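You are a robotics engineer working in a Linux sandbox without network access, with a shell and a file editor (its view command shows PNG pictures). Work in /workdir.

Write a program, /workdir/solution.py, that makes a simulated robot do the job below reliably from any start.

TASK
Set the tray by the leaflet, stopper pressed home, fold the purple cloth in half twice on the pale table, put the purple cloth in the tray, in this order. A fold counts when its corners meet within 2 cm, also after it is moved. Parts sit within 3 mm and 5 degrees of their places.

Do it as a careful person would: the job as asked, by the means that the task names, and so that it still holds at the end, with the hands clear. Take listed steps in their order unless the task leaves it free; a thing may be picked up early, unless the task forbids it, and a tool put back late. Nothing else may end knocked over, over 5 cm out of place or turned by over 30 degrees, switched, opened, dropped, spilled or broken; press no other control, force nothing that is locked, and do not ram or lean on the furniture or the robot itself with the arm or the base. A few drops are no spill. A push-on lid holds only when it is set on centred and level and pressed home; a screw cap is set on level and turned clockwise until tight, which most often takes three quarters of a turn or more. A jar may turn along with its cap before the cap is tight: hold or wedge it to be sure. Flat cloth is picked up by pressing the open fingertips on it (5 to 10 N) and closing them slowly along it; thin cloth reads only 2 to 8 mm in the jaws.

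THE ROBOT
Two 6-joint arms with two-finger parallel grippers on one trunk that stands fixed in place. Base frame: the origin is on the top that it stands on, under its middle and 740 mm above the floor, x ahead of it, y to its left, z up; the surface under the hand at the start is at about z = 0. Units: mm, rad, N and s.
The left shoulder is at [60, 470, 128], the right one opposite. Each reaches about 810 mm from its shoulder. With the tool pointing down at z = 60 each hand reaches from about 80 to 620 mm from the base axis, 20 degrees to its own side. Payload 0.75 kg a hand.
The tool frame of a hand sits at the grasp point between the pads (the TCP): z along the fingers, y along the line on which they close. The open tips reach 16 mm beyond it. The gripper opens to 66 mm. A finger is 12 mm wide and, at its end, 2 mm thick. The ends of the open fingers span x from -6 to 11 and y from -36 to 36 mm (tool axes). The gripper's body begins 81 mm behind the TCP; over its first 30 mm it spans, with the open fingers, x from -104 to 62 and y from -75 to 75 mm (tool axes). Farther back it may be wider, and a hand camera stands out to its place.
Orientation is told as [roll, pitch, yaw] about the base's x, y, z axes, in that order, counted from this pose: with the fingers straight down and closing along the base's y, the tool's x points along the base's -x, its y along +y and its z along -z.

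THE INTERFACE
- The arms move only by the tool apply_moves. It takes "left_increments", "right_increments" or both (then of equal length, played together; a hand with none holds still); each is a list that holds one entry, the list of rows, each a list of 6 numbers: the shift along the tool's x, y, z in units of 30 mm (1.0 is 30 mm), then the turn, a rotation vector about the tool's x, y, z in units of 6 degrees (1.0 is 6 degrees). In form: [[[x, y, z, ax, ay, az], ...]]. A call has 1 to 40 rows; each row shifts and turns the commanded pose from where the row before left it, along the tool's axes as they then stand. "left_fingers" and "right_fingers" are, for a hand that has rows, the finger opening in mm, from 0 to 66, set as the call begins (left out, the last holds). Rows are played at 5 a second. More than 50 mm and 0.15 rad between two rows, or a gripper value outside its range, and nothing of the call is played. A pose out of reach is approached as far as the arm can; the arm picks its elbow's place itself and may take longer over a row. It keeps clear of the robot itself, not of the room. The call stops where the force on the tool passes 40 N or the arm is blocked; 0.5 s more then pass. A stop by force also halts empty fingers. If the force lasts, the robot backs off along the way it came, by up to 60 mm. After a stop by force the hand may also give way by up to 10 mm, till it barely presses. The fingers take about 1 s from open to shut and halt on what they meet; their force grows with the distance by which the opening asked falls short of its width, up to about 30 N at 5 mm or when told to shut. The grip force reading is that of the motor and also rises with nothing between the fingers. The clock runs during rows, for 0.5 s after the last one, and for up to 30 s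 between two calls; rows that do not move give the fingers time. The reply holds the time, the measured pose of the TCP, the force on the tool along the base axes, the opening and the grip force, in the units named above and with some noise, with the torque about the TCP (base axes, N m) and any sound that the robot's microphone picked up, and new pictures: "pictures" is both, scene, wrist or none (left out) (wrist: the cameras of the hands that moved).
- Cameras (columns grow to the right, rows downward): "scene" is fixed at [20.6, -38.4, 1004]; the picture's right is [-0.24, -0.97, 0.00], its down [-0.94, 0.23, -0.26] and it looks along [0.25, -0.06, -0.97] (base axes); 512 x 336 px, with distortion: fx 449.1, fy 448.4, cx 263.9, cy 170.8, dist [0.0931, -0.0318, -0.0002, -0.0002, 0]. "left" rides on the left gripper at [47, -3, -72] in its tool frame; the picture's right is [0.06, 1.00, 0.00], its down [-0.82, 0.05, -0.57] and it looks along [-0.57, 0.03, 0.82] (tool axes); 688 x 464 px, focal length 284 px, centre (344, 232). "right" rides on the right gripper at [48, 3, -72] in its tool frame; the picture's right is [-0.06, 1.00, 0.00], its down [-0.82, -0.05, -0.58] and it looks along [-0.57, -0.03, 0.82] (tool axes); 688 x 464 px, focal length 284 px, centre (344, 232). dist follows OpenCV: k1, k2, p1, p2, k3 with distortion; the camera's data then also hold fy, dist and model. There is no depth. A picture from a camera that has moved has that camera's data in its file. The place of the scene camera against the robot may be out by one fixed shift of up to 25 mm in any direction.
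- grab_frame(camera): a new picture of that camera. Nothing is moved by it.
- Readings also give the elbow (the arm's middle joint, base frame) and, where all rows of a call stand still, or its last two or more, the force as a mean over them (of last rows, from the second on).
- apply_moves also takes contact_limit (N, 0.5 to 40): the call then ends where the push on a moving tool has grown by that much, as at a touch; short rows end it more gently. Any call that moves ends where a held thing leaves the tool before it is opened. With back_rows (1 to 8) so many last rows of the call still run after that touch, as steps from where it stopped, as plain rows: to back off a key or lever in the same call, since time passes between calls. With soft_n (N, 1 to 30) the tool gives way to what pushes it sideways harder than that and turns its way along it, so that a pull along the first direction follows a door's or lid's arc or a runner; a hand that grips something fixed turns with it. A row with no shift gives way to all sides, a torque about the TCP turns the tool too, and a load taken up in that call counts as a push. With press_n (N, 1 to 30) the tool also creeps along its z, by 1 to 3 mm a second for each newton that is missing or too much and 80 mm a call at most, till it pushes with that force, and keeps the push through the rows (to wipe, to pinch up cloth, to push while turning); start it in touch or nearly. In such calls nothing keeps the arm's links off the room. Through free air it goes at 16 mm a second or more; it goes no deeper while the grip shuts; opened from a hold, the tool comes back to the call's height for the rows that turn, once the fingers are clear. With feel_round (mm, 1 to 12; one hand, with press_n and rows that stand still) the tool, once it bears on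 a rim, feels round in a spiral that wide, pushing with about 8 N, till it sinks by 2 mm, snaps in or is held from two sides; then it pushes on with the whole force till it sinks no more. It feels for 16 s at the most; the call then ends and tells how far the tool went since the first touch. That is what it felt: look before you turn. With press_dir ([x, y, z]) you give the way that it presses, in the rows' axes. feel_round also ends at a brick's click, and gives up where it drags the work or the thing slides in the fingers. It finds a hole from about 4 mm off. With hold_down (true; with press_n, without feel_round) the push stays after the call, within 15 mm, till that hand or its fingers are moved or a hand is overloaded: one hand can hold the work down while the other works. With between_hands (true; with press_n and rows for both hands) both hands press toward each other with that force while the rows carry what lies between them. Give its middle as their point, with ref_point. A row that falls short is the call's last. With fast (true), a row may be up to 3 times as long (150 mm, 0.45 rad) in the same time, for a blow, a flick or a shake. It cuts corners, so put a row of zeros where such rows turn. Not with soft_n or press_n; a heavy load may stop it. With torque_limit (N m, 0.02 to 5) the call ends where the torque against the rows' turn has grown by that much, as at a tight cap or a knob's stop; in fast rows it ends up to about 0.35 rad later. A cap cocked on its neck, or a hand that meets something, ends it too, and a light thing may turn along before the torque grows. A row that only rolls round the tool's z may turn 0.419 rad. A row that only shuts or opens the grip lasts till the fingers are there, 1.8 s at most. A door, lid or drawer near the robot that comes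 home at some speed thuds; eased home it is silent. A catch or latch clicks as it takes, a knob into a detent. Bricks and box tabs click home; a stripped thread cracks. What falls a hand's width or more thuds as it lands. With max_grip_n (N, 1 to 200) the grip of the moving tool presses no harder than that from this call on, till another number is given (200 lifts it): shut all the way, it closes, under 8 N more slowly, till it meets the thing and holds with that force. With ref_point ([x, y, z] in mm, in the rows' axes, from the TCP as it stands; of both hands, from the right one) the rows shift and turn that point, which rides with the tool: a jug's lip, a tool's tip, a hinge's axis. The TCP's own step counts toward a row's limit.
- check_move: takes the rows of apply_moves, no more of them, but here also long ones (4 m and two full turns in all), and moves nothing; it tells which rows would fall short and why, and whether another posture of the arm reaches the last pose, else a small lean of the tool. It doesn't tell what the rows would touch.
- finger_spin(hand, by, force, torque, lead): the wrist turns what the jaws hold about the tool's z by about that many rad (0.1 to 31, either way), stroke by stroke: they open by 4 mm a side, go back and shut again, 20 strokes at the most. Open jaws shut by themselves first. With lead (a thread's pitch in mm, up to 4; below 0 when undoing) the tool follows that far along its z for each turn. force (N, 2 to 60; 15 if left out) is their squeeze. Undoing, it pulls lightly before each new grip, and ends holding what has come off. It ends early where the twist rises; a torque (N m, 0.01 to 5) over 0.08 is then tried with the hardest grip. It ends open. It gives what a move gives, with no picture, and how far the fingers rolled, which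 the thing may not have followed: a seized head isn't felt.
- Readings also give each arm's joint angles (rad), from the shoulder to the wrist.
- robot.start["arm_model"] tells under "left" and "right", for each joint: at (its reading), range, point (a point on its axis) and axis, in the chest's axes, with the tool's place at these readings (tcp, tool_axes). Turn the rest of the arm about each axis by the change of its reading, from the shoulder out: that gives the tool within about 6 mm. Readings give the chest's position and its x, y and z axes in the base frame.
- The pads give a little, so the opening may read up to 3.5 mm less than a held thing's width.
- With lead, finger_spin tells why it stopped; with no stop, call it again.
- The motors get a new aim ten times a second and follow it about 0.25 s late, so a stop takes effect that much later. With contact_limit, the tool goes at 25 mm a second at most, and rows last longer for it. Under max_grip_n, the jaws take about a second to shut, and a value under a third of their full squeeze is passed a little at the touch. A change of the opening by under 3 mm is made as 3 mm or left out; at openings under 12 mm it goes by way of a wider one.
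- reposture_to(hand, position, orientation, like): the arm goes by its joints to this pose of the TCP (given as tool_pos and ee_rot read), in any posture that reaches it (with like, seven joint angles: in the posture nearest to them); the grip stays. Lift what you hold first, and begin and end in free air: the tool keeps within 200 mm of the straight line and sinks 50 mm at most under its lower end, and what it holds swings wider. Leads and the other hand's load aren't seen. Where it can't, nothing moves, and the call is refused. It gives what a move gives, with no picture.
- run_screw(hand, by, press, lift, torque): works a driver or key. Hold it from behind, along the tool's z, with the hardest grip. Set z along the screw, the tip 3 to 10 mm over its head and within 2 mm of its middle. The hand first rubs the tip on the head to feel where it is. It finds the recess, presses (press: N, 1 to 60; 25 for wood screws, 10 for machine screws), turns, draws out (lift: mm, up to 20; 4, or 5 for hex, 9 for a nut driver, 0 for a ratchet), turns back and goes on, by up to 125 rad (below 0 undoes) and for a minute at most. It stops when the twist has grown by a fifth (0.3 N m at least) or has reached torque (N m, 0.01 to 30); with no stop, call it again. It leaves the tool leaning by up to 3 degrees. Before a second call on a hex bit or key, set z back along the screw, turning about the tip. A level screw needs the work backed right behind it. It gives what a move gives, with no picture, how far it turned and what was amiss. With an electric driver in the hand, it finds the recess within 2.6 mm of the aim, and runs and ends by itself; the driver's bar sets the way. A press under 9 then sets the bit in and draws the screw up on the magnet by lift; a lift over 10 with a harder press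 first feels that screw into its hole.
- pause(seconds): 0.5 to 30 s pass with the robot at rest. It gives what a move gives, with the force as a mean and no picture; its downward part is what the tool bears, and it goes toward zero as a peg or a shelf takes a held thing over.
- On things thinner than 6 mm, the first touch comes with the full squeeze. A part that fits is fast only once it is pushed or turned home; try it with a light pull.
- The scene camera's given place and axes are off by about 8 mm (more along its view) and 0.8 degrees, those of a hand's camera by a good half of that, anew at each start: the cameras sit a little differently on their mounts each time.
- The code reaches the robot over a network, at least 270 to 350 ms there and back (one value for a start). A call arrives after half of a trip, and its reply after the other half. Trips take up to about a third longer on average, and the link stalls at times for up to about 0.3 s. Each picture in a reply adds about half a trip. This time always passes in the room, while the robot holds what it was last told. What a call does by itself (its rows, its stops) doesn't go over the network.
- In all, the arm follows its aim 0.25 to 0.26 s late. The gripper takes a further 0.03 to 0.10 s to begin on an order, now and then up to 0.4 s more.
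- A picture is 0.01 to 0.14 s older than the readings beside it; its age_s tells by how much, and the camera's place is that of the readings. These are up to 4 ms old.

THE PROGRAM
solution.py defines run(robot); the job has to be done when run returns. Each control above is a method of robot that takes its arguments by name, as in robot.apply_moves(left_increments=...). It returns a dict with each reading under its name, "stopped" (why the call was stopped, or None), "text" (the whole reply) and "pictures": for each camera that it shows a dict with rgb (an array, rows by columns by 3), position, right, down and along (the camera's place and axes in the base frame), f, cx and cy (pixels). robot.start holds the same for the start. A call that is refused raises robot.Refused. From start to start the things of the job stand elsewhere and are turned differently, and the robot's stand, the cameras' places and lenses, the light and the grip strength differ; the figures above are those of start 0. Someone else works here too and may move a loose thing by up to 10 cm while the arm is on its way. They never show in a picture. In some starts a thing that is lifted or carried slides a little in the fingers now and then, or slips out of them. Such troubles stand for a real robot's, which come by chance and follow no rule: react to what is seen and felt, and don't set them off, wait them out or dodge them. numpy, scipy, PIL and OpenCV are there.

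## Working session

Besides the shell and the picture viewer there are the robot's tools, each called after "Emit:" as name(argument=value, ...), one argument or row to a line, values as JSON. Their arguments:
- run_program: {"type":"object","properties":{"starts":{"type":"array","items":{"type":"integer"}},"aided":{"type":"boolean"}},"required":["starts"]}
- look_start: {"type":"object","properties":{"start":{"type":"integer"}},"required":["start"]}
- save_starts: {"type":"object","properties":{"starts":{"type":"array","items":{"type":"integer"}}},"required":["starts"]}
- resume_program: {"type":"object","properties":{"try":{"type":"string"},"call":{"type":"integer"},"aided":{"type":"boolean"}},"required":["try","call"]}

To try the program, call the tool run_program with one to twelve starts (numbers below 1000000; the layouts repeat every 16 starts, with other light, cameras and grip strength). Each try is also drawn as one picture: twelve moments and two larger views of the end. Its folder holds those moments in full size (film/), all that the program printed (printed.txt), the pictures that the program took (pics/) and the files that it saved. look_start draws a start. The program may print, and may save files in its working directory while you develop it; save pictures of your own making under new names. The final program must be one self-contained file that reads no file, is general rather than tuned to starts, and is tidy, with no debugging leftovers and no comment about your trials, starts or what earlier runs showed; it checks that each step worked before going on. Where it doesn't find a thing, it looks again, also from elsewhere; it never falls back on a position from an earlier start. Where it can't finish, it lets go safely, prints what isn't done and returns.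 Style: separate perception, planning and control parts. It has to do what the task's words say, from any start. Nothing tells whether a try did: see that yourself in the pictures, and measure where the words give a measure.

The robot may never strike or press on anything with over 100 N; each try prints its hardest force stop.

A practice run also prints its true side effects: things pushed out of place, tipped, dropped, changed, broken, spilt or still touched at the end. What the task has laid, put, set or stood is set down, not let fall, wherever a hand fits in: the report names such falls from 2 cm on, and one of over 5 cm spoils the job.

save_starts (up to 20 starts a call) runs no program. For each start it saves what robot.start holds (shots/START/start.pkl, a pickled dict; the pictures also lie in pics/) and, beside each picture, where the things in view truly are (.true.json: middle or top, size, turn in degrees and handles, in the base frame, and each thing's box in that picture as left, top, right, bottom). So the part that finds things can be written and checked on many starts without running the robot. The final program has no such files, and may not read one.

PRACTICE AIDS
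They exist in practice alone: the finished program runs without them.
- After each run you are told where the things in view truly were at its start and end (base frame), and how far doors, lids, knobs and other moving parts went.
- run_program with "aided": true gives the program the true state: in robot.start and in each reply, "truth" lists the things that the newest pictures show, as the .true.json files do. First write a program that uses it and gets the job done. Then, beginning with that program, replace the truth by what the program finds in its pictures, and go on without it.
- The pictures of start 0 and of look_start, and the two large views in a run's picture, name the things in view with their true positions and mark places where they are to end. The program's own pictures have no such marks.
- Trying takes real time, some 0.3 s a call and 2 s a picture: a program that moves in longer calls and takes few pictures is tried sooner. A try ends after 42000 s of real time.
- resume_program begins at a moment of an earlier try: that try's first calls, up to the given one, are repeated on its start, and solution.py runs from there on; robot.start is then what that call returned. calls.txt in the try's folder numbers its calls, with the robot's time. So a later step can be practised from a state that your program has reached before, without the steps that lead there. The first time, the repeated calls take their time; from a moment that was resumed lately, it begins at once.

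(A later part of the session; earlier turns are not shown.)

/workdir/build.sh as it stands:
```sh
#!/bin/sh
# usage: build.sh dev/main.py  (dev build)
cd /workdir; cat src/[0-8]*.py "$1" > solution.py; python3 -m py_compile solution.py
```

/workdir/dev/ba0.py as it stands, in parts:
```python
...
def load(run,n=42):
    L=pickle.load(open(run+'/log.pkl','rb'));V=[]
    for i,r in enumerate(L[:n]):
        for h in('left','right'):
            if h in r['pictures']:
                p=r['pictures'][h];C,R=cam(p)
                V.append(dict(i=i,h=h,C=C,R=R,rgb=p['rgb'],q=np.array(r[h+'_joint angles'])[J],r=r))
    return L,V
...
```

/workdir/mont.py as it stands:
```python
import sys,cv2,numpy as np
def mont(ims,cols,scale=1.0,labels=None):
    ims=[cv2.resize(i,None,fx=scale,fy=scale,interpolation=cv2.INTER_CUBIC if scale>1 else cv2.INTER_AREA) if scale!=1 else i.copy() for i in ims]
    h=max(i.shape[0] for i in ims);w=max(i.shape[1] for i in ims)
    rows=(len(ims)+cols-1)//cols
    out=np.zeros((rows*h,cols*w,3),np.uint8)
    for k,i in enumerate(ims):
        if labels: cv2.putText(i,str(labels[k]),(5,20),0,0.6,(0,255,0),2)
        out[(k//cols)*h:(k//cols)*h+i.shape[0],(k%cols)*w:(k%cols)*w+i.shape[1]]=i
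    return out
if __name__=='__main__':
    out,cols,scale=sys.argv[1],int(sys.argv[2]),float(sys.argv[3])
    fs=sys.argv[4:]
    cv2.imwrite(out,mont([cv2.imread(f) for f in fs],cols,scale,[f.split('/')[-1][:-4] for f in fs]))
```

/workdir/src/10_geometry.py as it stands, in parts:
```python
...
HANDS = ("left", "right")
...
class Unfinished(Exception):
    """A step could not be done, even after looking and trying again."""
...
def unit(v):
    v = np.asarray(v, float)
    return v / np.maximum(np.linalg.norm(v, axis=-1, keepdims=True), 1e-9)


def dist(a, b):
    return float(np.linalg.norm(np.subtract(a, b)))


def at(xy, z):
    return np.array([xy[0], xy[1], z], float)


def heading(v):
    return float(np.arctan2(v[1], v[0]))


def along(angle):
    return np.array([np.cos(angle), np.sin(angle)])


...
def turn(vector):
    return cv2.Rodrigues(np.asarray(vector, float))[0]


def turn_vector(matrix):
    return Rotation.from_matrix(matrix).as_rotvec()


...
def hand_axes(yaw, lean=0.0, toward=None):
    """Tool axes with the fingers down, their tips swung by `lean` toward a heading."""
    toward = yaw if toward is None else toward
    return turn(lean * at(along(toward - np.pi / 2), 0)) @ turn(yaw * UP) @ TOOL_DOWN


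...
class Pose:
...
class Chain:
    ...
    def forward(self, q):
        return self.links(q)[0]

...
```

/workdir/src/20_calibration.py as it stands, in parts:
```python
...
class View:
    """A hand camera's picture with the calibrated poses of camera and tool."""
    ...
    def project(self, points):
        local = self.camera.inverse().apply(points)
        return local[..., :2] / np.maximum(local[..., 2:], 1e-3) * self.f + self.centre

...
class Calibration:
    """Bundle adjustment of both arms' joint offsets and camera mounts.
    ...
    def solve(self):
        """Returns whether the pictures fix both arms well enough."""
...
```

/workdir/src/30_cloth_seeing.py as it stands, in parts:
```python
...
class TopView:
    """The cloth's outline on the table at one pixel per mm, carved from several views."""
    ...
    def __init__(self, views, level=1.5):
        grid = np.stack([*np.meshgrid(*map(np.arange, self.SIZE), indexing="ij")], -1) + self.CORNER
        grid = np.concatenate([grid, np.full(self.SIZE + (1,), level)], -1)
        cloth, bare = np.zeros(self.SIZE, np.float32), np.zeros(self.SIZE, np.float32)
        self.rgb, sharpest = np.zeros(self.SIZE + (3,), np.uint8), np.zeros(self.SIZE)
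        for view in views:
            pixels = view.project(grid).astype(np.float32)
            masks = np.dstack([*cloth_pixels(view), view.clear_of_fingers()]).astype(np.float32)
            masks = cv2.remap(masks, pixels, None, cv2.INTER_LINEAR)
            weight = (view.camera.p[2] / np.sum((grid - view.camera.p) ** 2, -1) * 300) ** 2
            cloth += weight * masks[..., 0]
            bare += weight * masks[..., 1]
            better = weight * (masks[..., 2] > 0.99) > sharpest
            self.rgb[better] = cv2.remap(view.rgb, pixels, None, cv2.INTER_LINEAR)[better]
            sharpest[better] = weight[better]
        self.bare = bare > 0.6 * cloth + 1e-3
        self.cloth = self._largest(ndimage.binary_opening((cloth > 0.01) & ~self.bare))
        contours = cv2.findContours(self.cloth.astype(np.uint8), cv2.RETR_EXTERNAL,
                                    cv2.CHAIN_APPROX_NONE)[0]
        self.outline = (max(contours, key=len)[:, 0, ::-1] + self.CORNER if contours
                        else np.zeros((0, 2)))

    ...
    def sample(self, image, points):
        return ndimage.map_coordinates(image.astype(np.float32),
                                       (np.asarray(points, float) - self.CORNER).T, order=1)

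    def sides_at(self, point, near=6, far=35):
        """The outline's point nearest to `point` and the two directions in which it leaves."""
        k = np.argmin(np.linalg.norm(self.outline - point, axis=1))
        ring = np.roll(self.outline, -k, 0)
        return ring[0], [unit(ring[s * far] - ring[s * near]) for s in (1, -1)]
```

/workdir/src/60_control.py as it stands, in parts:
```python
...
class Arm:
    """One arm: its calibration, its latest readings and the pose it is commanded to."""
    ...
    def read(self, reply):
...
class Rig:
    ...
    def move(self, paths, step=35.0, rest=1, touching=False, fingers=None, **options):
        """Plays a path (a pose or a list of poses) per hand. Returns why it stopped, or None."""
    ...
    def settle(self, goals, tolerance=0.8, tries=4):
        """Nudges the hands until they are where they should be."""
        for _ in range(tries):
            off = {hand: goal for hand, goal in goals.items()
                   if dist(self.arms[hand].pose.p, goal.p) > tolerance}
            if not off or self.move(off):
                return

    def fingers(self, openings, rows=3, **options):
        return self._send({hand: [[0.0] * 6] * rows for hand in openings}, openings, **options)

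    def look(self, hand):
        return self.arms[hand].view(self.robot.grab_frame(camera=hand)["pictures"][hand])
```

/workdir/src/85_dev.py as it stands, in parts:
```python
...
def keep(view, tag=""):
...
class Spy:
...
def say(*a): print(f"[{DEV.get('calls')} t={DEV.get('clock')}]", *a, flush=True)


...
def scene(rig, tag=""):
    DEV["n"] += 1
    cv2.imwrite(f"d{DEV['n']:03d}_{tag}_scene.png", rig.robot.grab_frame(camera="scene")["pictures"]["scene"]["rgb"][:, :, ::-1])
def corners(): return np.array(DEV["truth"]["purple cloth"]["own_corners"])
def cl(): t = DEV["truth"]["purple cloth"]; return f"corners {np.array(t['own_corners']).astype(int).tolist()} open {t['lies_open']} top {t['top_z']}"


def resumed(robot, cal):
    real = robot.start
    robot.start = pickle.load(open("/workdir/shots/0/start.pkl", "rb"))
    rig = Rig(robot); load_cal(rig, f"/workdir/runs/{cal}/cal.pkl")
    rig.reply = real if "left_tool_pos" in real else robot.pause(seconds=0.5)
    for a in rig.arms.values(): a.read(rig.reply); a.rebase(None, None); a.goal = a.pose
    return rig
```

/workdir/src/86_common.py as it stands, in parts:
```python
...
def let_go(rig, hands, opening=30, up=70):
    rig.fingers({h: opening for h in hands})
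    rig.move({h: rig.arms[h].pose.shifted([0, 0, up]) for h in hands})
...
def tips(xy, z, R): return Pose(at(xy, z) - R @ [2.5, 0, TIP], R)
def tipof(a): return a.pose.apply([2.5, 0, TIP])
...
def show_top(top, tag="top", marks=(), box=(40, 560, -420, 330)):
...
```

View /workdir/v/a.png

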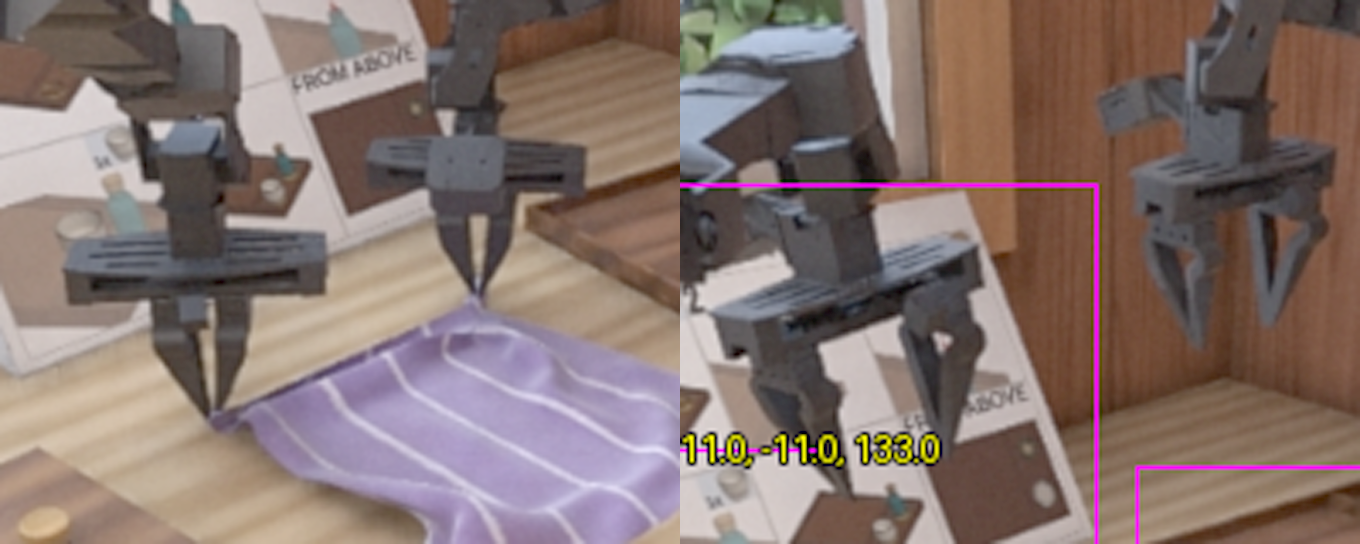

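View /workdir/v/b.png

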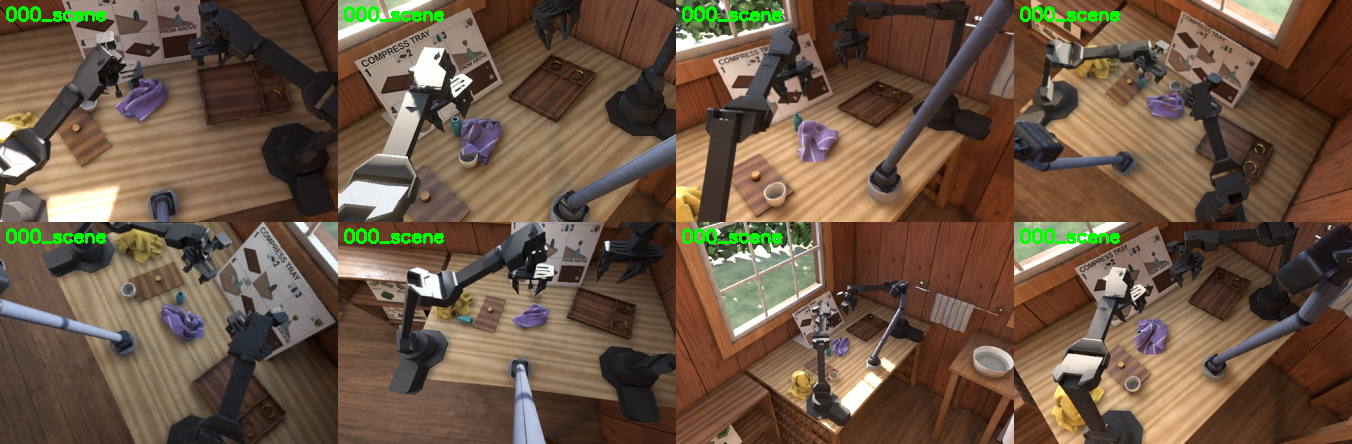

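```bash
cd /workdir
cat >> src/86_common.py <<'E'
def overview(rig, tag="top", yc=0):
    rig.move({h: Pose(np.array([260, yc + 150. * s, 250]), hand_axes(-np.pi / 2 * s, 0.05)) for h, s in zip(HANDS, (1, -1))}, fingers={h: 66 for h in HANDS}, rest=2)
    top = TopView([keep(rig.look(h)) for h in HANDS]); show_top(top, tag); say(cl(), "area", top.cloth.sum()); return top
def pinch2(rig, spec, opening=26, depth=-1.5, rows=2):
    P = lambda zz: {h: tips(xy, zz, R) for h, (xy, R) in spec.items()}
    rig.move(P(70), fingers={h: opening for h in spec})
    rig.move(P(22)); rig.settle(P(22), 1.0, 2)
    rig.move(P(depth), step=10, rest=2, touching=True)
    say("down", [(tipof(rig.arms[h]) - at(spec[h][0], 0), rig.arms[h].force[2]) for h in spec])
    rig.fingers({h: 0 for h in spec}, rows=rows)
    say("shut", [(rig.arms[h].opening, rig.arms[h].grip) for h in spec])
def fold_path(a, b, Ra, Rb, end_z, n=8):
    L = dist(a, b); sw = turn_vector(Rb @ Ra.T); out = []
    for t in np.linspace(0, 1, n + 1)[1:]:
        z = L / 2 * (0.55 * (1 - abs(2 * t - 1)) + 0.33 * np.sin(np.pi * t)) + end_z * t
        out.append(tips(a + t * (b - a), z, turn(sw * t) @ Ra))
    return out
E
cat > dev/e8.py <<'E'
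def run(robot):
    robot = Spy(robot); rig = resumed(robot, "005_start11"); L, Rr = rig.arms["left"], rig.arms["right"]
    overview(rig, yc=20)
    c = corners()[:, :2]; e = unit(c[1] - c[0]); n = np.array([-e[1], e[0]]); R = hand_axes(heading(n))
    pinch2(rig, {"left": (c[0] + 22 * e + 12 * n, R), "right": (c[1] - 22 * e + 12 * n, R)})
    w = 121; yc = 10
    def both(x, z, lean=0): return {h: tips((x, yc + s * w), z, hand_axes(0, lean, -s * 0.9)) for h, s in zip(HANDS, (1, -1))}
    def path(ps): return {h: [p[h] for p in ps] for h in HANDS}
    rig.move(path([both(260, 150), both(380, 305, 0.6)]), rest=4); say(cl(), L.opening, Rr.opening); scene(rig)
    rig.move(path([both(410, 290, 0.6), both(400, 262, 0.5), both(270, 125, 0.1), both(150, 15), both(118, 8)]), step=22); say(cl()); scene(rig)
    rig.move(both(118, 2), touching=True)
    let_go(rig, HANDS, 26); overview(rig, yc=yc)
    # fold 1
    c = corners()[:, :2]; e = unit(c[1] - c[0]); n = np.array([-e[1], e[0]]); R = hand_axes(heading(n), 0.2)
    a = {"left": c[0] + 22 * e + 12 * n, "right": c[1] - 22 * e + 12 * n}; b = {"left": c[3] + 22 * e - 6 * n, "right": c[2] - 22 * e - 6 * n}
    pinch2(rig, {h: (a[h], R) for h in HANDS})
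    rig.move({h: fold_path(a[h], b[h], R, hand_axes(heading(n), -0.1), 8) for h in HANDS}, step=22); say(cl()); scene(rig)
    let_go(rig, HANDS, 26); overview(rig, yc=yc)
E
./build.sh dev/e8.py; tail -3 runs/013_start11/calls.txt
```

```text
73 161.2 s grab_frame
74 163.4 s apply_moves
75 163.8 s grab_frame
```

Emit:
resume_program(
  try="013_start11",
  call=75,
  aided=true,
)

```text
start 11: the program crashed; ended at 206 s after 19 calls; force stops 0; side effects: none; picture: runs/014_start11/film.png
truly, at the start (base frame, mm): compress tray middle [328.0, -339.0, 11.0], turned -98.0 degrees; teal flask middle [430.0, 79.0, 36.0], turned -140.0 degrees; dipping bowl middle [225.0, 319.0, 29.0], turned -139.0 degrees; cork stopper middle [318.0, 284.0, 21.0], turned -85.0 degrees; purple cloth middle [321.0, 78.0, 18.0], its own corners [[363.0, 110.0, 1.0], [337.0, -11.0, 1.0], [326.0, 122.0, 30.0], [320.0, 204.0, 3.0]], 24% lying open; pale table top [335.0, -10.0, 0.0], turned -90.0 degrees; tray top [334.0, -294.0, 8.0], turned -98.0 degrees; small board middle [308.0, 284.0, 10.0], turned -85.0 degrees; leaflet middle [611.0, -11.0, 133.0], turned -89.0 degrees; yellow t-shirt middle [323.0, 495.0, 35.0], its own corners (two of the hem, then the upper outer ends) [[262.0, 493.0, 2.0], [320.0, 498.0, 1.0], [357.0, 402.0, 1.0], [280.0, 566.0, 1.0]], the middle of its top edge [407.0, 481.0, 2.0], 19% lying open
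truly, at the end (base frame, mm): compress tray middle [328.0, -339.0, 11.0], turned -98.0 degrees; teal flask middle [475.0, 331.0, 36.0], turned -141.0 degrees; dipping bowl middle [225.0, 319.0, 29.0], turned -139.0 degrees; cork stopper middle [318.0, 284.0, 21.0], turned -85.0 degrees; purple cloth middle [267.0, -95.0, 12.0], its own corners [[309.0, -135.0, 12.0], [100.0, -126.0, 1.0], [277.0, -130.0, 1.0], [394.0, -38.0, 9.0]], 37% lying open; pale table top [335.0, -10.0, 0.0], turned -90.0 degrees; tray top [334.0, -294.0, 8.0], turned -98.0 degrees; small board middle [308.0, 284.0, 10.0], turned -85.0 degrees; yellow t-shirt middle [323.0, 495.0, 35.0], its own corners (two of the hem, then the upper outer ends) [[262.0, 493.0, 2.0], [320.0, 498.0, 1.0], [357.0, 402.0, 1.0], [280.0, 566.0, 1.0]], the middle of its top edge [407.0, 481.0, 2.0], 19% lying open; leaflet middle [611.0, -11.0, 133.0], turned -89.0 degrees
[3 t=168.2] corners [[156, 162, 1], [130, -120, 1], [404, -93, 21], [395, 132, 11]] open 0.77 top 35.0 area 63469
[8 t=179.4] down [(array([-0.4,  0.4,  0.3]), np.float64(6.85)), (array([-0.7,  1.7,  2.3]), np.float64(10.33))]
[9 t=185.4] shut [(0.0, 23.3), (2.3, 4.7)]
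[10 t=189.7] corners [[344, -152, 54], [371, -115, 290], [334, -148, 64], [419, -29, 8]] open 0.17 top 316.0 0.0 2.3
[12 t=196.0] corners [[309, -136, 11], [112, -116, 3], [283, -131, 1], [397, -37, 9]] open 0.37 top 42.0
[19 t=205.2] corners [[309, -135, 12], [100, -126, 1], [277, -130, 1], [394, -38, 9]] open 0.37 top 41.0 area 32678
Traceback (most recent call last):
  File "solution.py", line 800, in run
    pinch2(rig, {h: (a[h], R) for h in HANDS})
    ~~~~~~^^^^^^^^^^^^^^^^^^^^^^^^^^^^^^^^^^^^
  File "solution.py", line 773, in pinch2
    rig.move(P(70), fingers={h: opening for h in spec})
    ~~~~~~~~^^^^^^^^^^^^^^^^^^^^^^^^^^^^^^^^^^^^^^^^^^^
  File "solution.py", line 608, in move
    commands = {hand: self.arms[hand].commands_for(poses)
                      ~~~~~~~~~~~~~~~~~~~~~~~~~~~~^^^^^^^
  File "solution.py", line 508, in commands_for
    raise Unfinished(f"the {self.name} hand cannot reach {np.round(pose.p)}")
<run_path>.Unfinished: the left hand cannot reach [ 283. -102.  110.]
```

```bash
cd /workdir; python3 - <<'E'
import cv2
a=cv2.imread('runs/014_start11/d003_top.png')[110:500,120:520]
cv2.imwrite('v/a.png',cv2.resize(a,None,fx=2,fy=2,interpolation=cv2.INTER_CUBIC))
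E
python3 mont.py v/b.png 2 1 runs/014_start11/d001* runs/014_start11/d002*
```

```text
(no output)
```

View /workdir/v/a.png

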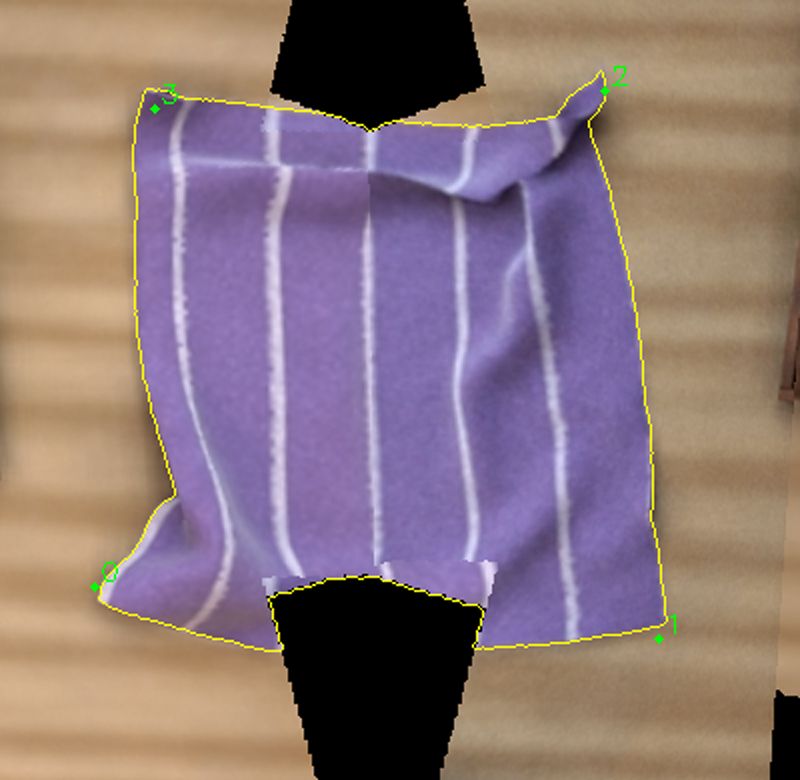

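View /workdir/v/b.png

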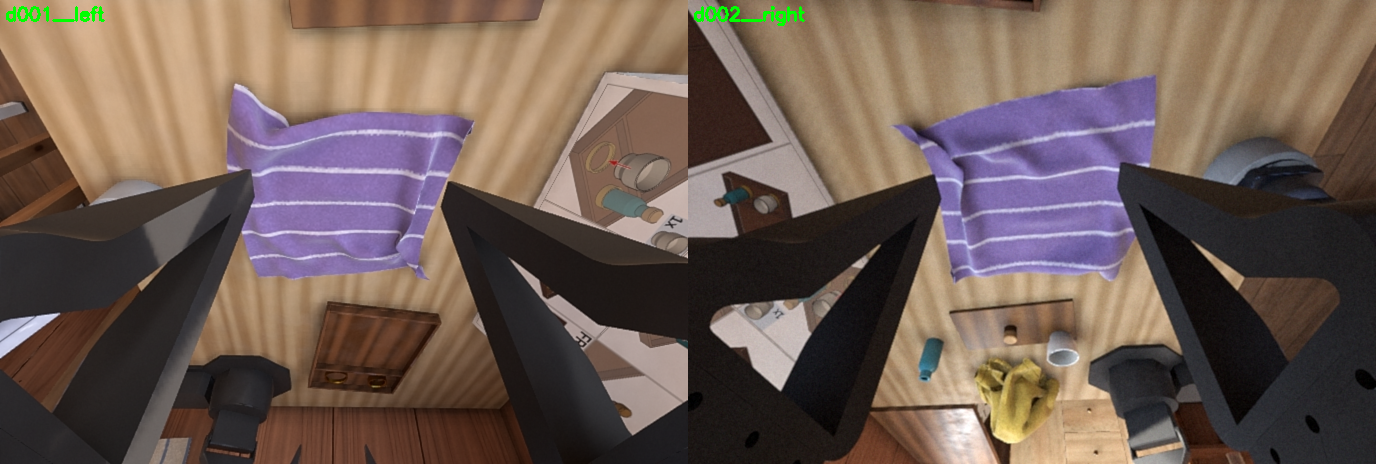

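```bash
cd /workdir && cat > dev/lib.py <<'E'
import glob, pickle, sys
exec("".join(open(f).read() for f in sorted(glob.glob('/workdir/src/[0-8]*.py'))))
def load_views(run):
    out = []
    for d in pickle.load(open(f'/workdir/runs/{run}/views.pkl', 'rb')):
        v = View(d['hand'], cv2.imread(f"/workdir/runs/{run}/{d['name']}.png")[:, :, ::-1].copy(), d['f'], d['centre'], Pose(*d['camera']), Pose(*d['tool']), d['q'], d['opening'])
        v.name, v.truth, v.clock = d['name'], d['truth'], d['clock']; out.append(v)
    return out
def circle3(c, r, z, n=40): return np.array([[c[0] + r * np.cos(a), c[1] + r * np.sin(a), z] for a in np.linspace(0, 6.283, n)])
def rect3(t, z, key='centre'):
    a = np.radians(t['yaw']); u, w = along(a) * t['size'][0] / 2, along(a + np.pi / 2) * t['size'][1] / 2; c = np.array(t[key][:2])
    return np.array([at(c + i * u + j * w, z) for i, j in ((1, 1), (1, -1), (-1, -1), (-1, 1), (1, 1))])
def draw(v, curves, S=2, gamma=0.8, colour=(0, 255, 0)):
    im = (255 * (cv2.resize(v.rgb[:, :, ::-1], None, fx=S, fy=S, interpolation=cv2.INTER_CUBIC) / 255.) ** gamma).astype(np.uint8)
    for c in curves:
        p = (v.project(c) + .5) * S - .5
        if len(p) == 1: cv2.circle(im, tuple(np.round(p[0]).astype(int)), 2, colour, -1)
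        else: cv2.polylines(im, [np.round(p * 16).astype(np.int32)], False, colour, 1, cv2.LINE_AA, 4)
    return im
E
python3 - <<'E'
exec(open('/workdir/dev/lib.py').read())
ims=[]
for v in load_views('014_start11')[:2]:
    T=v.truth
    cs=[rect3(T['compress tray'],22),rect3(T['small board'],8),circle3(T['cork stopper']['centre'],12.5,33),circle3(T['dipping bowl']['centre'],29,50)]+[np.array([c]) for c in T['purple cloth']['own_corners']]
    ims.append(draw(v,cs,2)[:,300:1100])
cv2.imwrite('v/a.png',np.hstack(ims))
E
```

```text
(no output)
```

View /workdir/v/a.png

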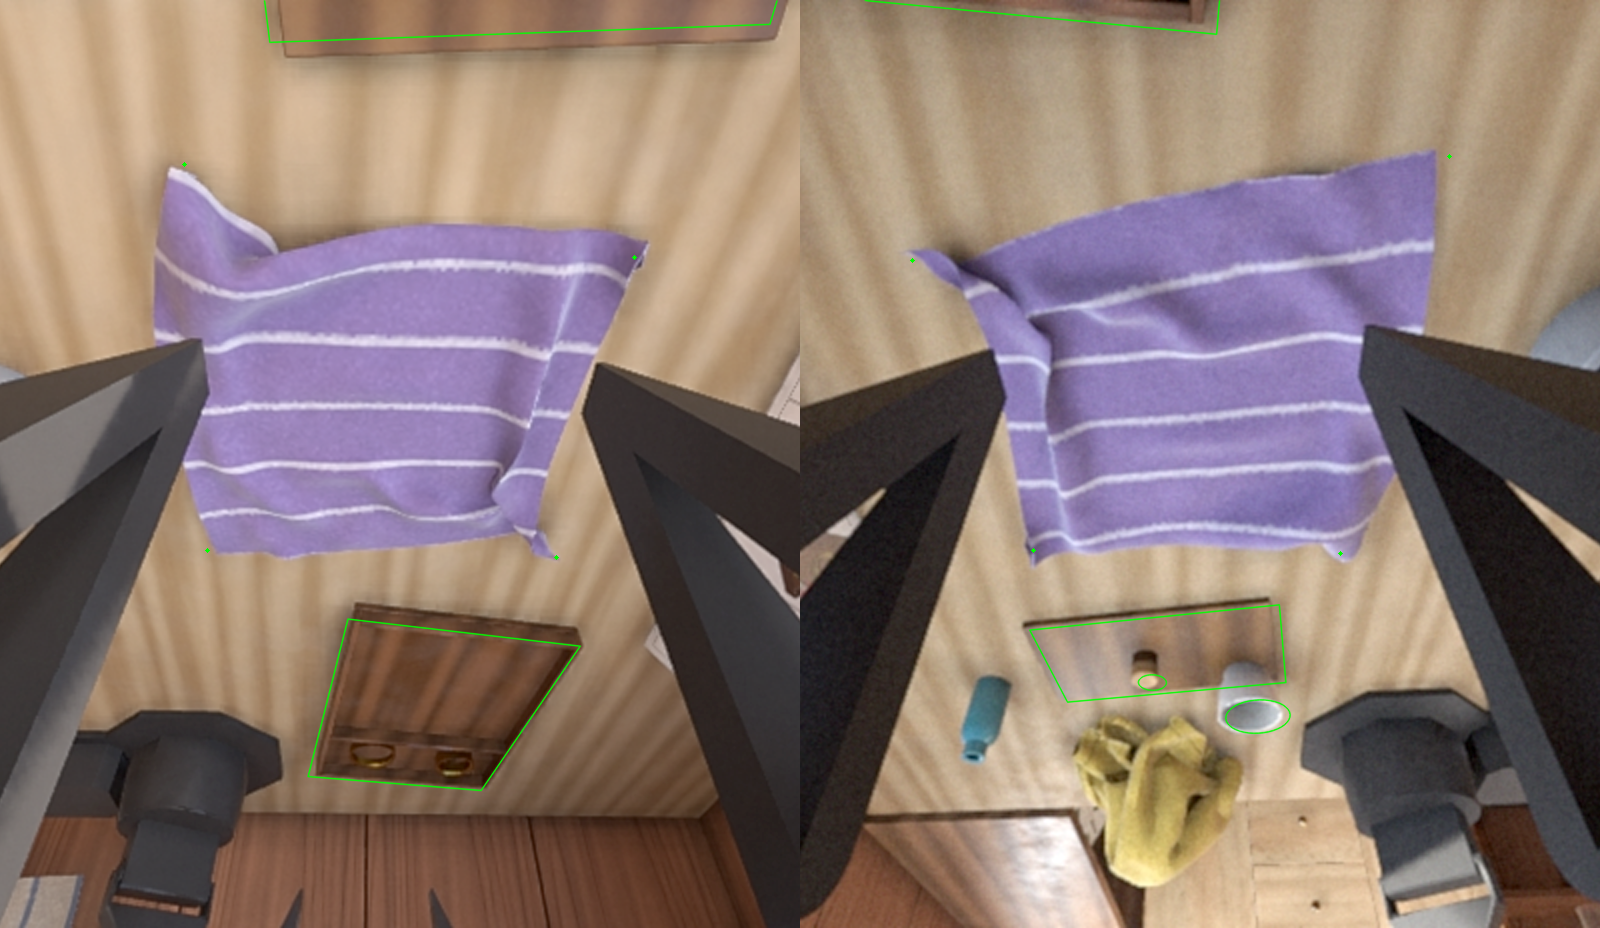

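```bash
cd /workdir && cat > dev/c1.py <<'E'
exec(open('/workdir/dev/lib.py').read())
st=pickle.load(open('shots/11/start.pkl','rb'))
arms={h:Arm(h,st) for h in HANDS}
vs=[v for v in load_views('005_start11') if 'survey' in v.name]
t=time.time()
cal=Calibration(vs,{h:a.chain for h,a in arms.items()},{h:a.nominal_mount for h,a in arms.items()})
print(cal.solve(),len(cal.points),len(cal.view_of),time.time()-t)
sc=np.array([57.3]*6+[1]*3+[57.3]*3)
with np.printoptions(precision=2): print(cal.unknowns[:24].reshape(2,12)*sc); print(cal.doubt*sc)
hand=np.array([HANDS.index(v.hand) for v in vs])[cal.view_of]
n=[np.bincount(cal.point_of[hand==k],minlength=len(cal.points)) for k in (0,1)]
print('cross',((n[0]>0)&(n[1]>0)).sum(),'left only',(n[1]==0).sum(),'right only',(n[0]==0).sum())
print(np.bincount(cal.view_of))
print(np.round(cal.points[(n[0]>0)&(n[1]>0)][::4]))
E
python3 dev/c1.py; python3 mont.py v/a.png 4 0.5 runs/005_start11/d0*survey*
```

```text
True 290 1085 3.8559861183166504
[[-2.33 -0.16 -0.01  7.08 -1.75  0.36 -0.64 -2.46 -1.5  -0.45  0.31  0.  ]
 [ 1.1  -0.11  0.19 -3.98 -1.98  1.59 -0.17  1.81 -5.64  0.08  0.2   0.09]]
[[0.11 0.16 0.2  0.06 0.15 0.45 0.34 0.47 0.78 0.06 0.06 0.44]
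 [0.11 0.19 0.27 0.06 0.18 0.46 0.53 0.6  1.1  0.07 0.07 0.44]]
cross 109 left only 139 right only 42
[116  50 112  61  68  60  60  11  67  39 151  71  60   7 109  43]
[[ 268.   61.   15.]
 [ 283.  111.   24.]
 [ 578.   77.  105.]
 [ 599.   99.  144.]
 [ 558.  121.   73.]
 [ 536.  178.   32.]
 [ 516.  141.   11.]
 [ 626. -139.  179.]
 [ 595. -141.  125.]
 [ 568. -192.   76.]
 [ 587. -213.  101.]
 [ 605. -169.  145.]
 [ 548.  -77.   48.]
 [ 545.  -36.   41.]
 [ 537.  -89.   28.]
 [ 560.  -63.   69.]
 [ 615.  -93.  159.]
 [ 557.  -70.   63.]
 [ 552.  -36.   57.]
 [ 605.  -65.  143.]
 [ 565.  -47.   78.]
 [ 555.   38.   65.]
 [ 560.   -6.   66.]
 [ 542.   55.   44.]
 [ 542.   57.   53.]
 [ 624.   46.  181.]
 [ 576.  -96.   90.]
 [ 557.  -79.   64.]]
```

View /workdir/v/a.png

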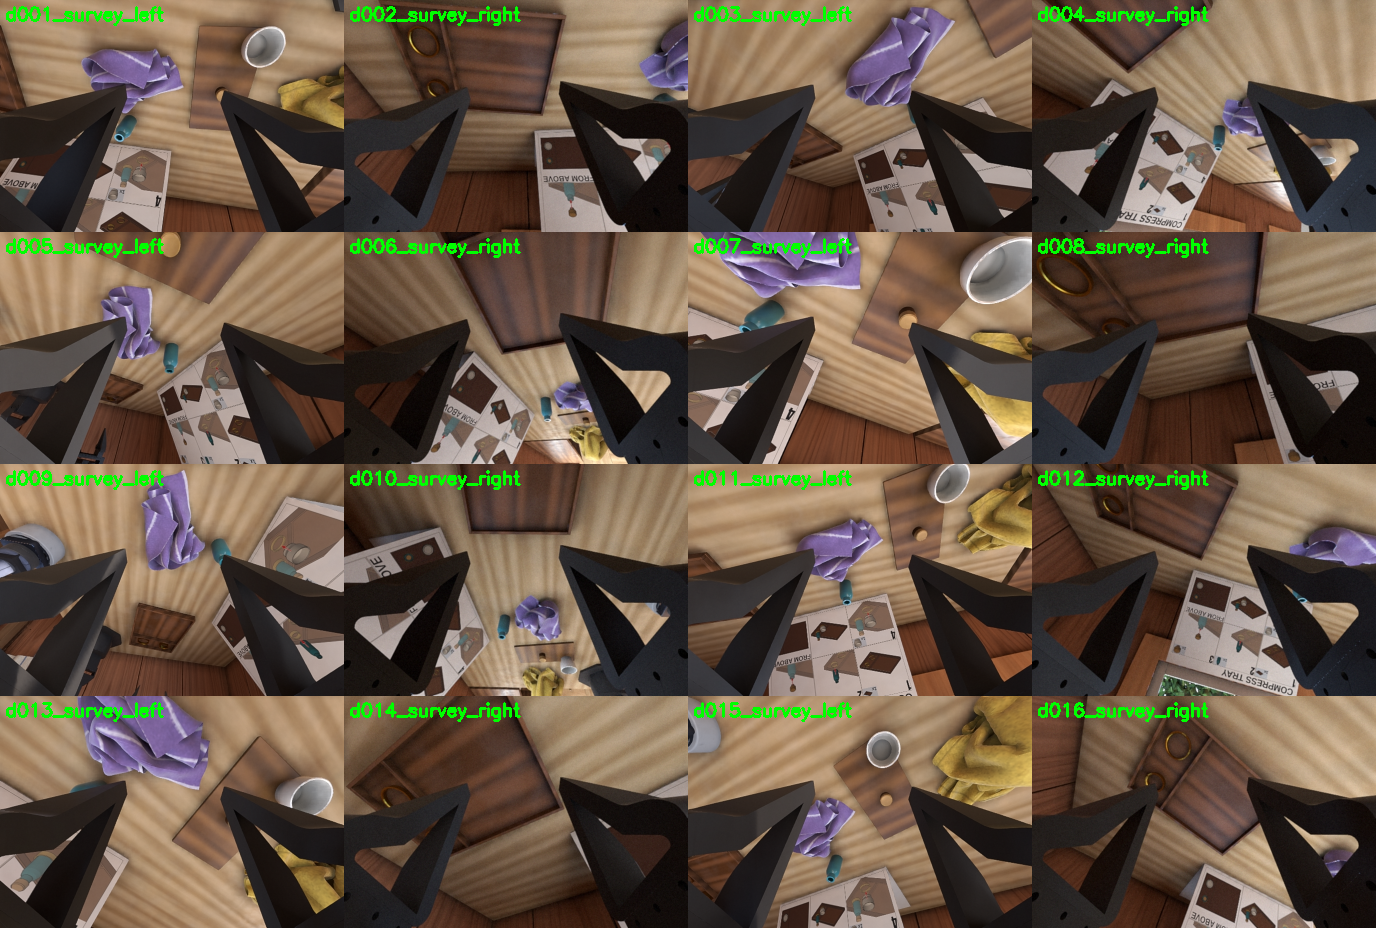

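```bash
cd /workdir && python3 - <<'E'
exec(open('/workdir/dev/lib.py').read())
st=pickle.load(open('shots/11/start.pkl','rb'))
cal=pickle.load(open('runs/005_start11/cal.pkl','rb'))
arms={h:Arm(h,st) for h in HANDS}
ims=[]
V=load_views('005_start11')
for k in (0,1,8,9,14,15):
    v=V[k]; o,p,R,_,_=cal[v.hand]
    v.tool=arms[v.hand].chain.forward(v.q+o); v.camera=v.tool@Pose(p,R)
    T=V[15].truth
    cs=[rect3(T['compress tray'],22),rect3(T['small board'],8),circle3(T['cork stopper']['centre'],12.5,33),circle3(T['dipping bowl']['centre'],29,50),circle3(T['teal flask']['centre'],11,72)]+[np.array([c]) for c in T['purple cloth']['own_corners']]
    ims.append(draw(v,cs,1.2)[:330])
cv2.imwrite('v/a.png',np.vstack([np.hstack(ims[i:i+2]) for i in (0,2,4)]))
E
```

```text
(no output)
```

View /workdir/v/a.png

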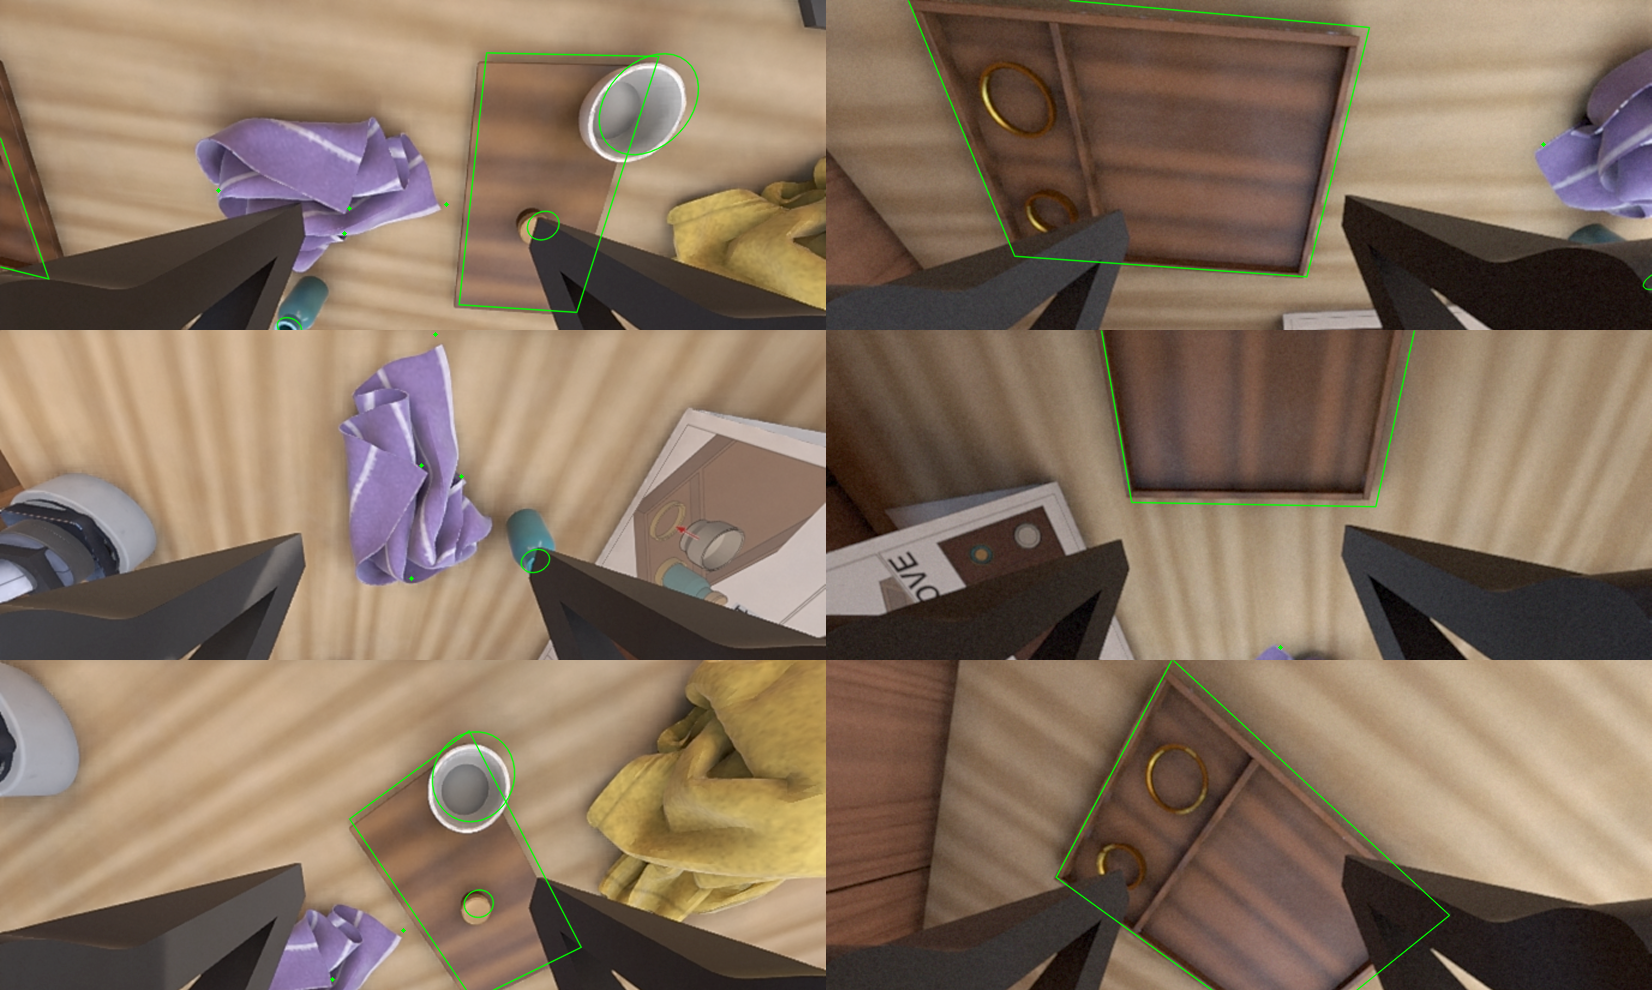

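```bash
cd /workdir
python3 - <<'E'
s=open('src/30_cloth_seeing.py').read()
s=s[:s.index("    def sides_at")]
s+='''    def tip(self, direction):
        """The outline's farthest point in a direction."""
        reach = self.outline @ unit(direction)
        return self.outline[reach > reach.max() - 1.0].mean(0)

    def inward(self, point, radius=40):
        """The heading from a point of the outline into the cloth."""
        spots = np.argwhere(self.cloth) + self.CORNER - point
        return heading(spots[np.linalg.norm(spots, axis=1) < radius].mean(0))

    def pinch_spot(self, target, yaw, span, margin=2.5):
        """The place nearest to `target` where both open finger tips bear on cloth, or None."""
        offsets = np.mgrid[-50:51, -50:51].reshape(2, -1).T
        spots = target + offsets[np.argsort(np.linalg.norm(offsets, axis=1))]
        for ahead, aside in itertools.product((-5, 5), (-1, 0, 1)):
            foot = ahead * along(yaw) + aside * (span / 2 + 1) * along(yaw + np.pi / 2)
            spots = spots[self.sample(self.depth, spots + foot) >= margin]
        return spots[0] if len(spots) else None
'''
s=s.replace("        contours = cv2.findContours","        self.depth = ndimage.distance_transform_edt(self.cloth)\n        contours = cv2.findContours")
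s=s.replace("ndimage.map_coordinates(image.astype(np.float32),\n                                       (np.asarray(points, float) - self.CORNER).T, order=1)","ndimage.map_coordinates(image, (np.asarray(points, float) - self.CORNER).T, order=1)")
open('src/30_cloth_seeing.py','w').write(s)
s=open('src/86_common.py').read()
s+='''
def overview(rig, tag="top", yc=0, xc=280):
    vs = []
    for x in (xc - 70, xc + 60):
        rig.move({h: Pose(np.array([x, yc + 150. * s, 245]), hand_axes(-np.pi / 2 * s, 0.08)) for h, s in zip(HANDS, (1, -1))}, fingers={h: 66 for h in HANDS}, rest=2)
        vs += [keep(rig.look(h)) for h in HANDS]
    top = TopView(vs); show_top(top, tag); say(cl(), "area", top.cloth.sum()); return top
def pinch2(rig, spec, opening=24, rows=2):
    P = lambda zz: {h: tips(xy, zz[h] if isinstance(zz, dict) else zz, R) for h, (xy, R) in spec.items()}
    rig.move(P(70), fingers={h: opening for h in spec})
    rig.move(P(22)); rig.settle(P(22), 1.0, 2)
    depth = {h: -1.5 for h in spec}
    for k in range(3):
        rig.move(P(depth), step=10, rest=2, touching=True)
        z = {h: tipof(rig.arms[h])[2] for h in spec}
        say("down", [(tipof(rig.arms[h]) - at(spec[h][0], 0), round(rig.arms[h].force[2])) for h in spec])
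        if all(z[h] - depth[h] > 2.3 for h in spec): break
        depth = {h: min(depth[h], z[h] - 3.5) for h in spec}
    rig.fingers({h: 0 for h in spec}, rows=rows)
    say("shut", [(rig.arms[h].opening, rig.arms[h].grip) for h in spec])
    if any(rig.arms[h].opening < 0.8 for h in spec): raise Unfinished("missed")
def path(ps): return {h: [p[h] for p in ps] for h in ps[0]}
SIDE = {"left": 1, "right": -1}
'''
open('src/86_common.py','w').write(s)
E
cat > dev/e8.py <<'E'
def run(robot):
    robot = Spy(robot); rig = resumed(robot, "005_start11"); L, Rr = rig.arms["left"], rig.arms["right"]
    yc = 5; top = overview(rig, yc=yc)
    c = {h: top.tip((-1, s)) for h, s in SIDE.items()}
    yaw = {h: top.inward(c[h]) for h in HANDS}; a = {h: top.pinch_spot(c[h], yaw[h], 24) for h in HANDS}; say(c, a, yaw)
    pinch2(rig, {h: (a[h], hand_axes(yaw[h])) for h in HANDS})
    w = 127
    def both(x, z, lean=0): return {h: tips((x, yc + s * w), z, hand_axes(-s * np.pi / 4, lean, -s * 0.9)) for h, s in SIDE.items()}
    rig.move(path([both(260, 150), both(400, 315, 0.7)]), rest=4); say(cl(), L.opening, Rr.opening); scene(rig)
    rig.move(path([both(450, 290, 0.8), both(440, 270, 0.7), both(310, 135, 0.2), both(190, 15), both(155, 8)]), step=22); say(cl()); scene(rig)
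    rig.move(both(155, 2), touching=True)
    let_go(rig, HANDS, 26); top = overview(rig, yc=yc)
    # fold 1
    c = {h: top.tip((1, s)) for h, s in SIDE.items()}; t = {h: top.tip((-1, s)) for h, s in SIDE.items()}
    a = {h: top.pinch_spot(c[h], 0, 24) for h in HANDS}; b = {h: t[h] + (a[h] - c[h]) * [-1, 1] for h in HANDS}; say(c, a, t, b)
    R = hand_axes(0, 0.1)
    pinch2(rig, {h: (a[h], R) for h in HANDS})
    rig.move({h: fold_path(a[h], b[h], R, hand_axes(0, 0.3), 8) for h in HANDS}, step=22); say(cl()); scene(rig)
    let_go(rig, HANDS, 26); overview(rig, yc=yc)
E
./build.sh dev/e8.py
```

```text
(no output)
```

Emit:
resume_program(
  try="013_start11",
  call=75,
  aided=true,
)

```text
start 11: the program crashed; ended at 185 s after 13 calls; force stops 0; side effects: compress cloth is still touched; picture: runs/015_start11/film.png
truly, at the start (base frame, mm): compress tray middle [328.0, -339.0, 11.0], turned -98.0 degrees; teal flask middle [430.0, 79.0, 36.0], turned -140.0 degrees; dipping bowl middle [225.0, 319.0, 29.0], turned -139.0 degrees; cork stopper middle [318.0, 284.0, 21.0], turned -85.0 degrees; purple cloth middle [321.0, 78.0, 18.0], its own corners [[363.0, 110.0, 1.0], [337.0, -11.0, 1.0], [326.0, 122.0, 30.0], [320.0, 204.0, 3.0]], 24% lying open; pale table top [335.0, -10.0, 0.0], turned -90.0 degrees; tray top [334.0, -294.0, 8.0], turned -98.0 degrees; small board middle [308.0, 284.0, 10.0], turned -85.0 degrees; leaflet middle [611.0, -11.0, 133.0], turned -89.0 degrees; yellow t-shirt middle [323.0, 495.0, 35.0], its own corners (two of the hem, then the upper outer ends) [[262.0, 493.0, 2.0], [320.0, 498.0, 1.0], [357.0, 402.0, 1.0], [280.0, 566.0, 1.0]], the middle of its top edge [407.0, 481.0, 2.0], 19%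 lying open
truly, at the end (base frame, mm): compress tray middle [328.0, -339.0, 11.0], turned -98.0 degrees; teal flask middle [475.0, 331.0, 36.0], turned -141.0 degrees; dipping bowl middle [225.0, 319.0, 29.0], turned -139.0 degrees; cork stopper middle [318.0, 284.0, 21.0], turned -85.0 degrees; purple cloth middle [259.0, 26.0, 4.0], its own corners [[146.0, 170.0, 1.0], [128.0, -120.0, 1.0], [410.0, -104.0, 1.0], [394.0, 132.0, 10.0]], 78% lying open; pale table top [335.0, -10.0, 0.0], turned -90.0 degrees; tray top [334.0, -294.0, 8.0], turned -98.0 degrees; small board middle [308.0, 284.0, 10.0], turned -85.0 degrees; yellow t-shirt middle [323.0, 495.0, 35.0], its own corners (two of the hem, then the upper outer ends) [[262.0, 493.0, 2.0], [320.0, 498.0, 1.0], [357.0, 402.0, 1.0], [280.0, 566.0, 1.0]], the middle of its top edge [407.0, 481.0, 2.0], 19% lying open
[6 t=171.2] corners [[156, 162, 1], [130, -120, 1], [404, -93, 21], [395, 132, 11]] open 0.77 top 35.0 area 66608
[6 t=171.2] {'left': array([149.8, 158.3]), 'right': array([ 137.8, -122.3])} {'left': array([156.8, 136.3]), 'right': array([ 148.8, -109.3])} {'left': -1.2444364781519388, 'right': 0.9137971763416719}
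[11 t=181.3] down [(array([-0.5, -0.4,  0.1]), 9), (array([-0.6,  1.5,  2.4]), 11)]
[12 t=182.7] down [(array([-0. , -1.5,  0. ]), 16), (array([-0.1,  2. ,  2.5]), 6)]
[13 t=185.0] shut [(1.9, 29.3), (0.0, 22.7)]
Traceback (most recent call last):
  File "solution.py", line 826, in run
    pinch2(rig, {h: (a[h], hand_axes(yaw[h])) for h in HANDS})
    ~~~~~~^^^^^^^^^^^^^^^^^^^^^^^^^^^^^^^^^^^^^^^^^^^^^^^^^^^^
  File "solution.py", line 818, in pinch2
    if any(rig.arms[h].opening < 0.8 for h in spec): raise Unfinished("missed")
                                                     ^^^^^^^^^^^^^^^^^^^^^^^^^^
<run_path>.Unfinished: missed
```

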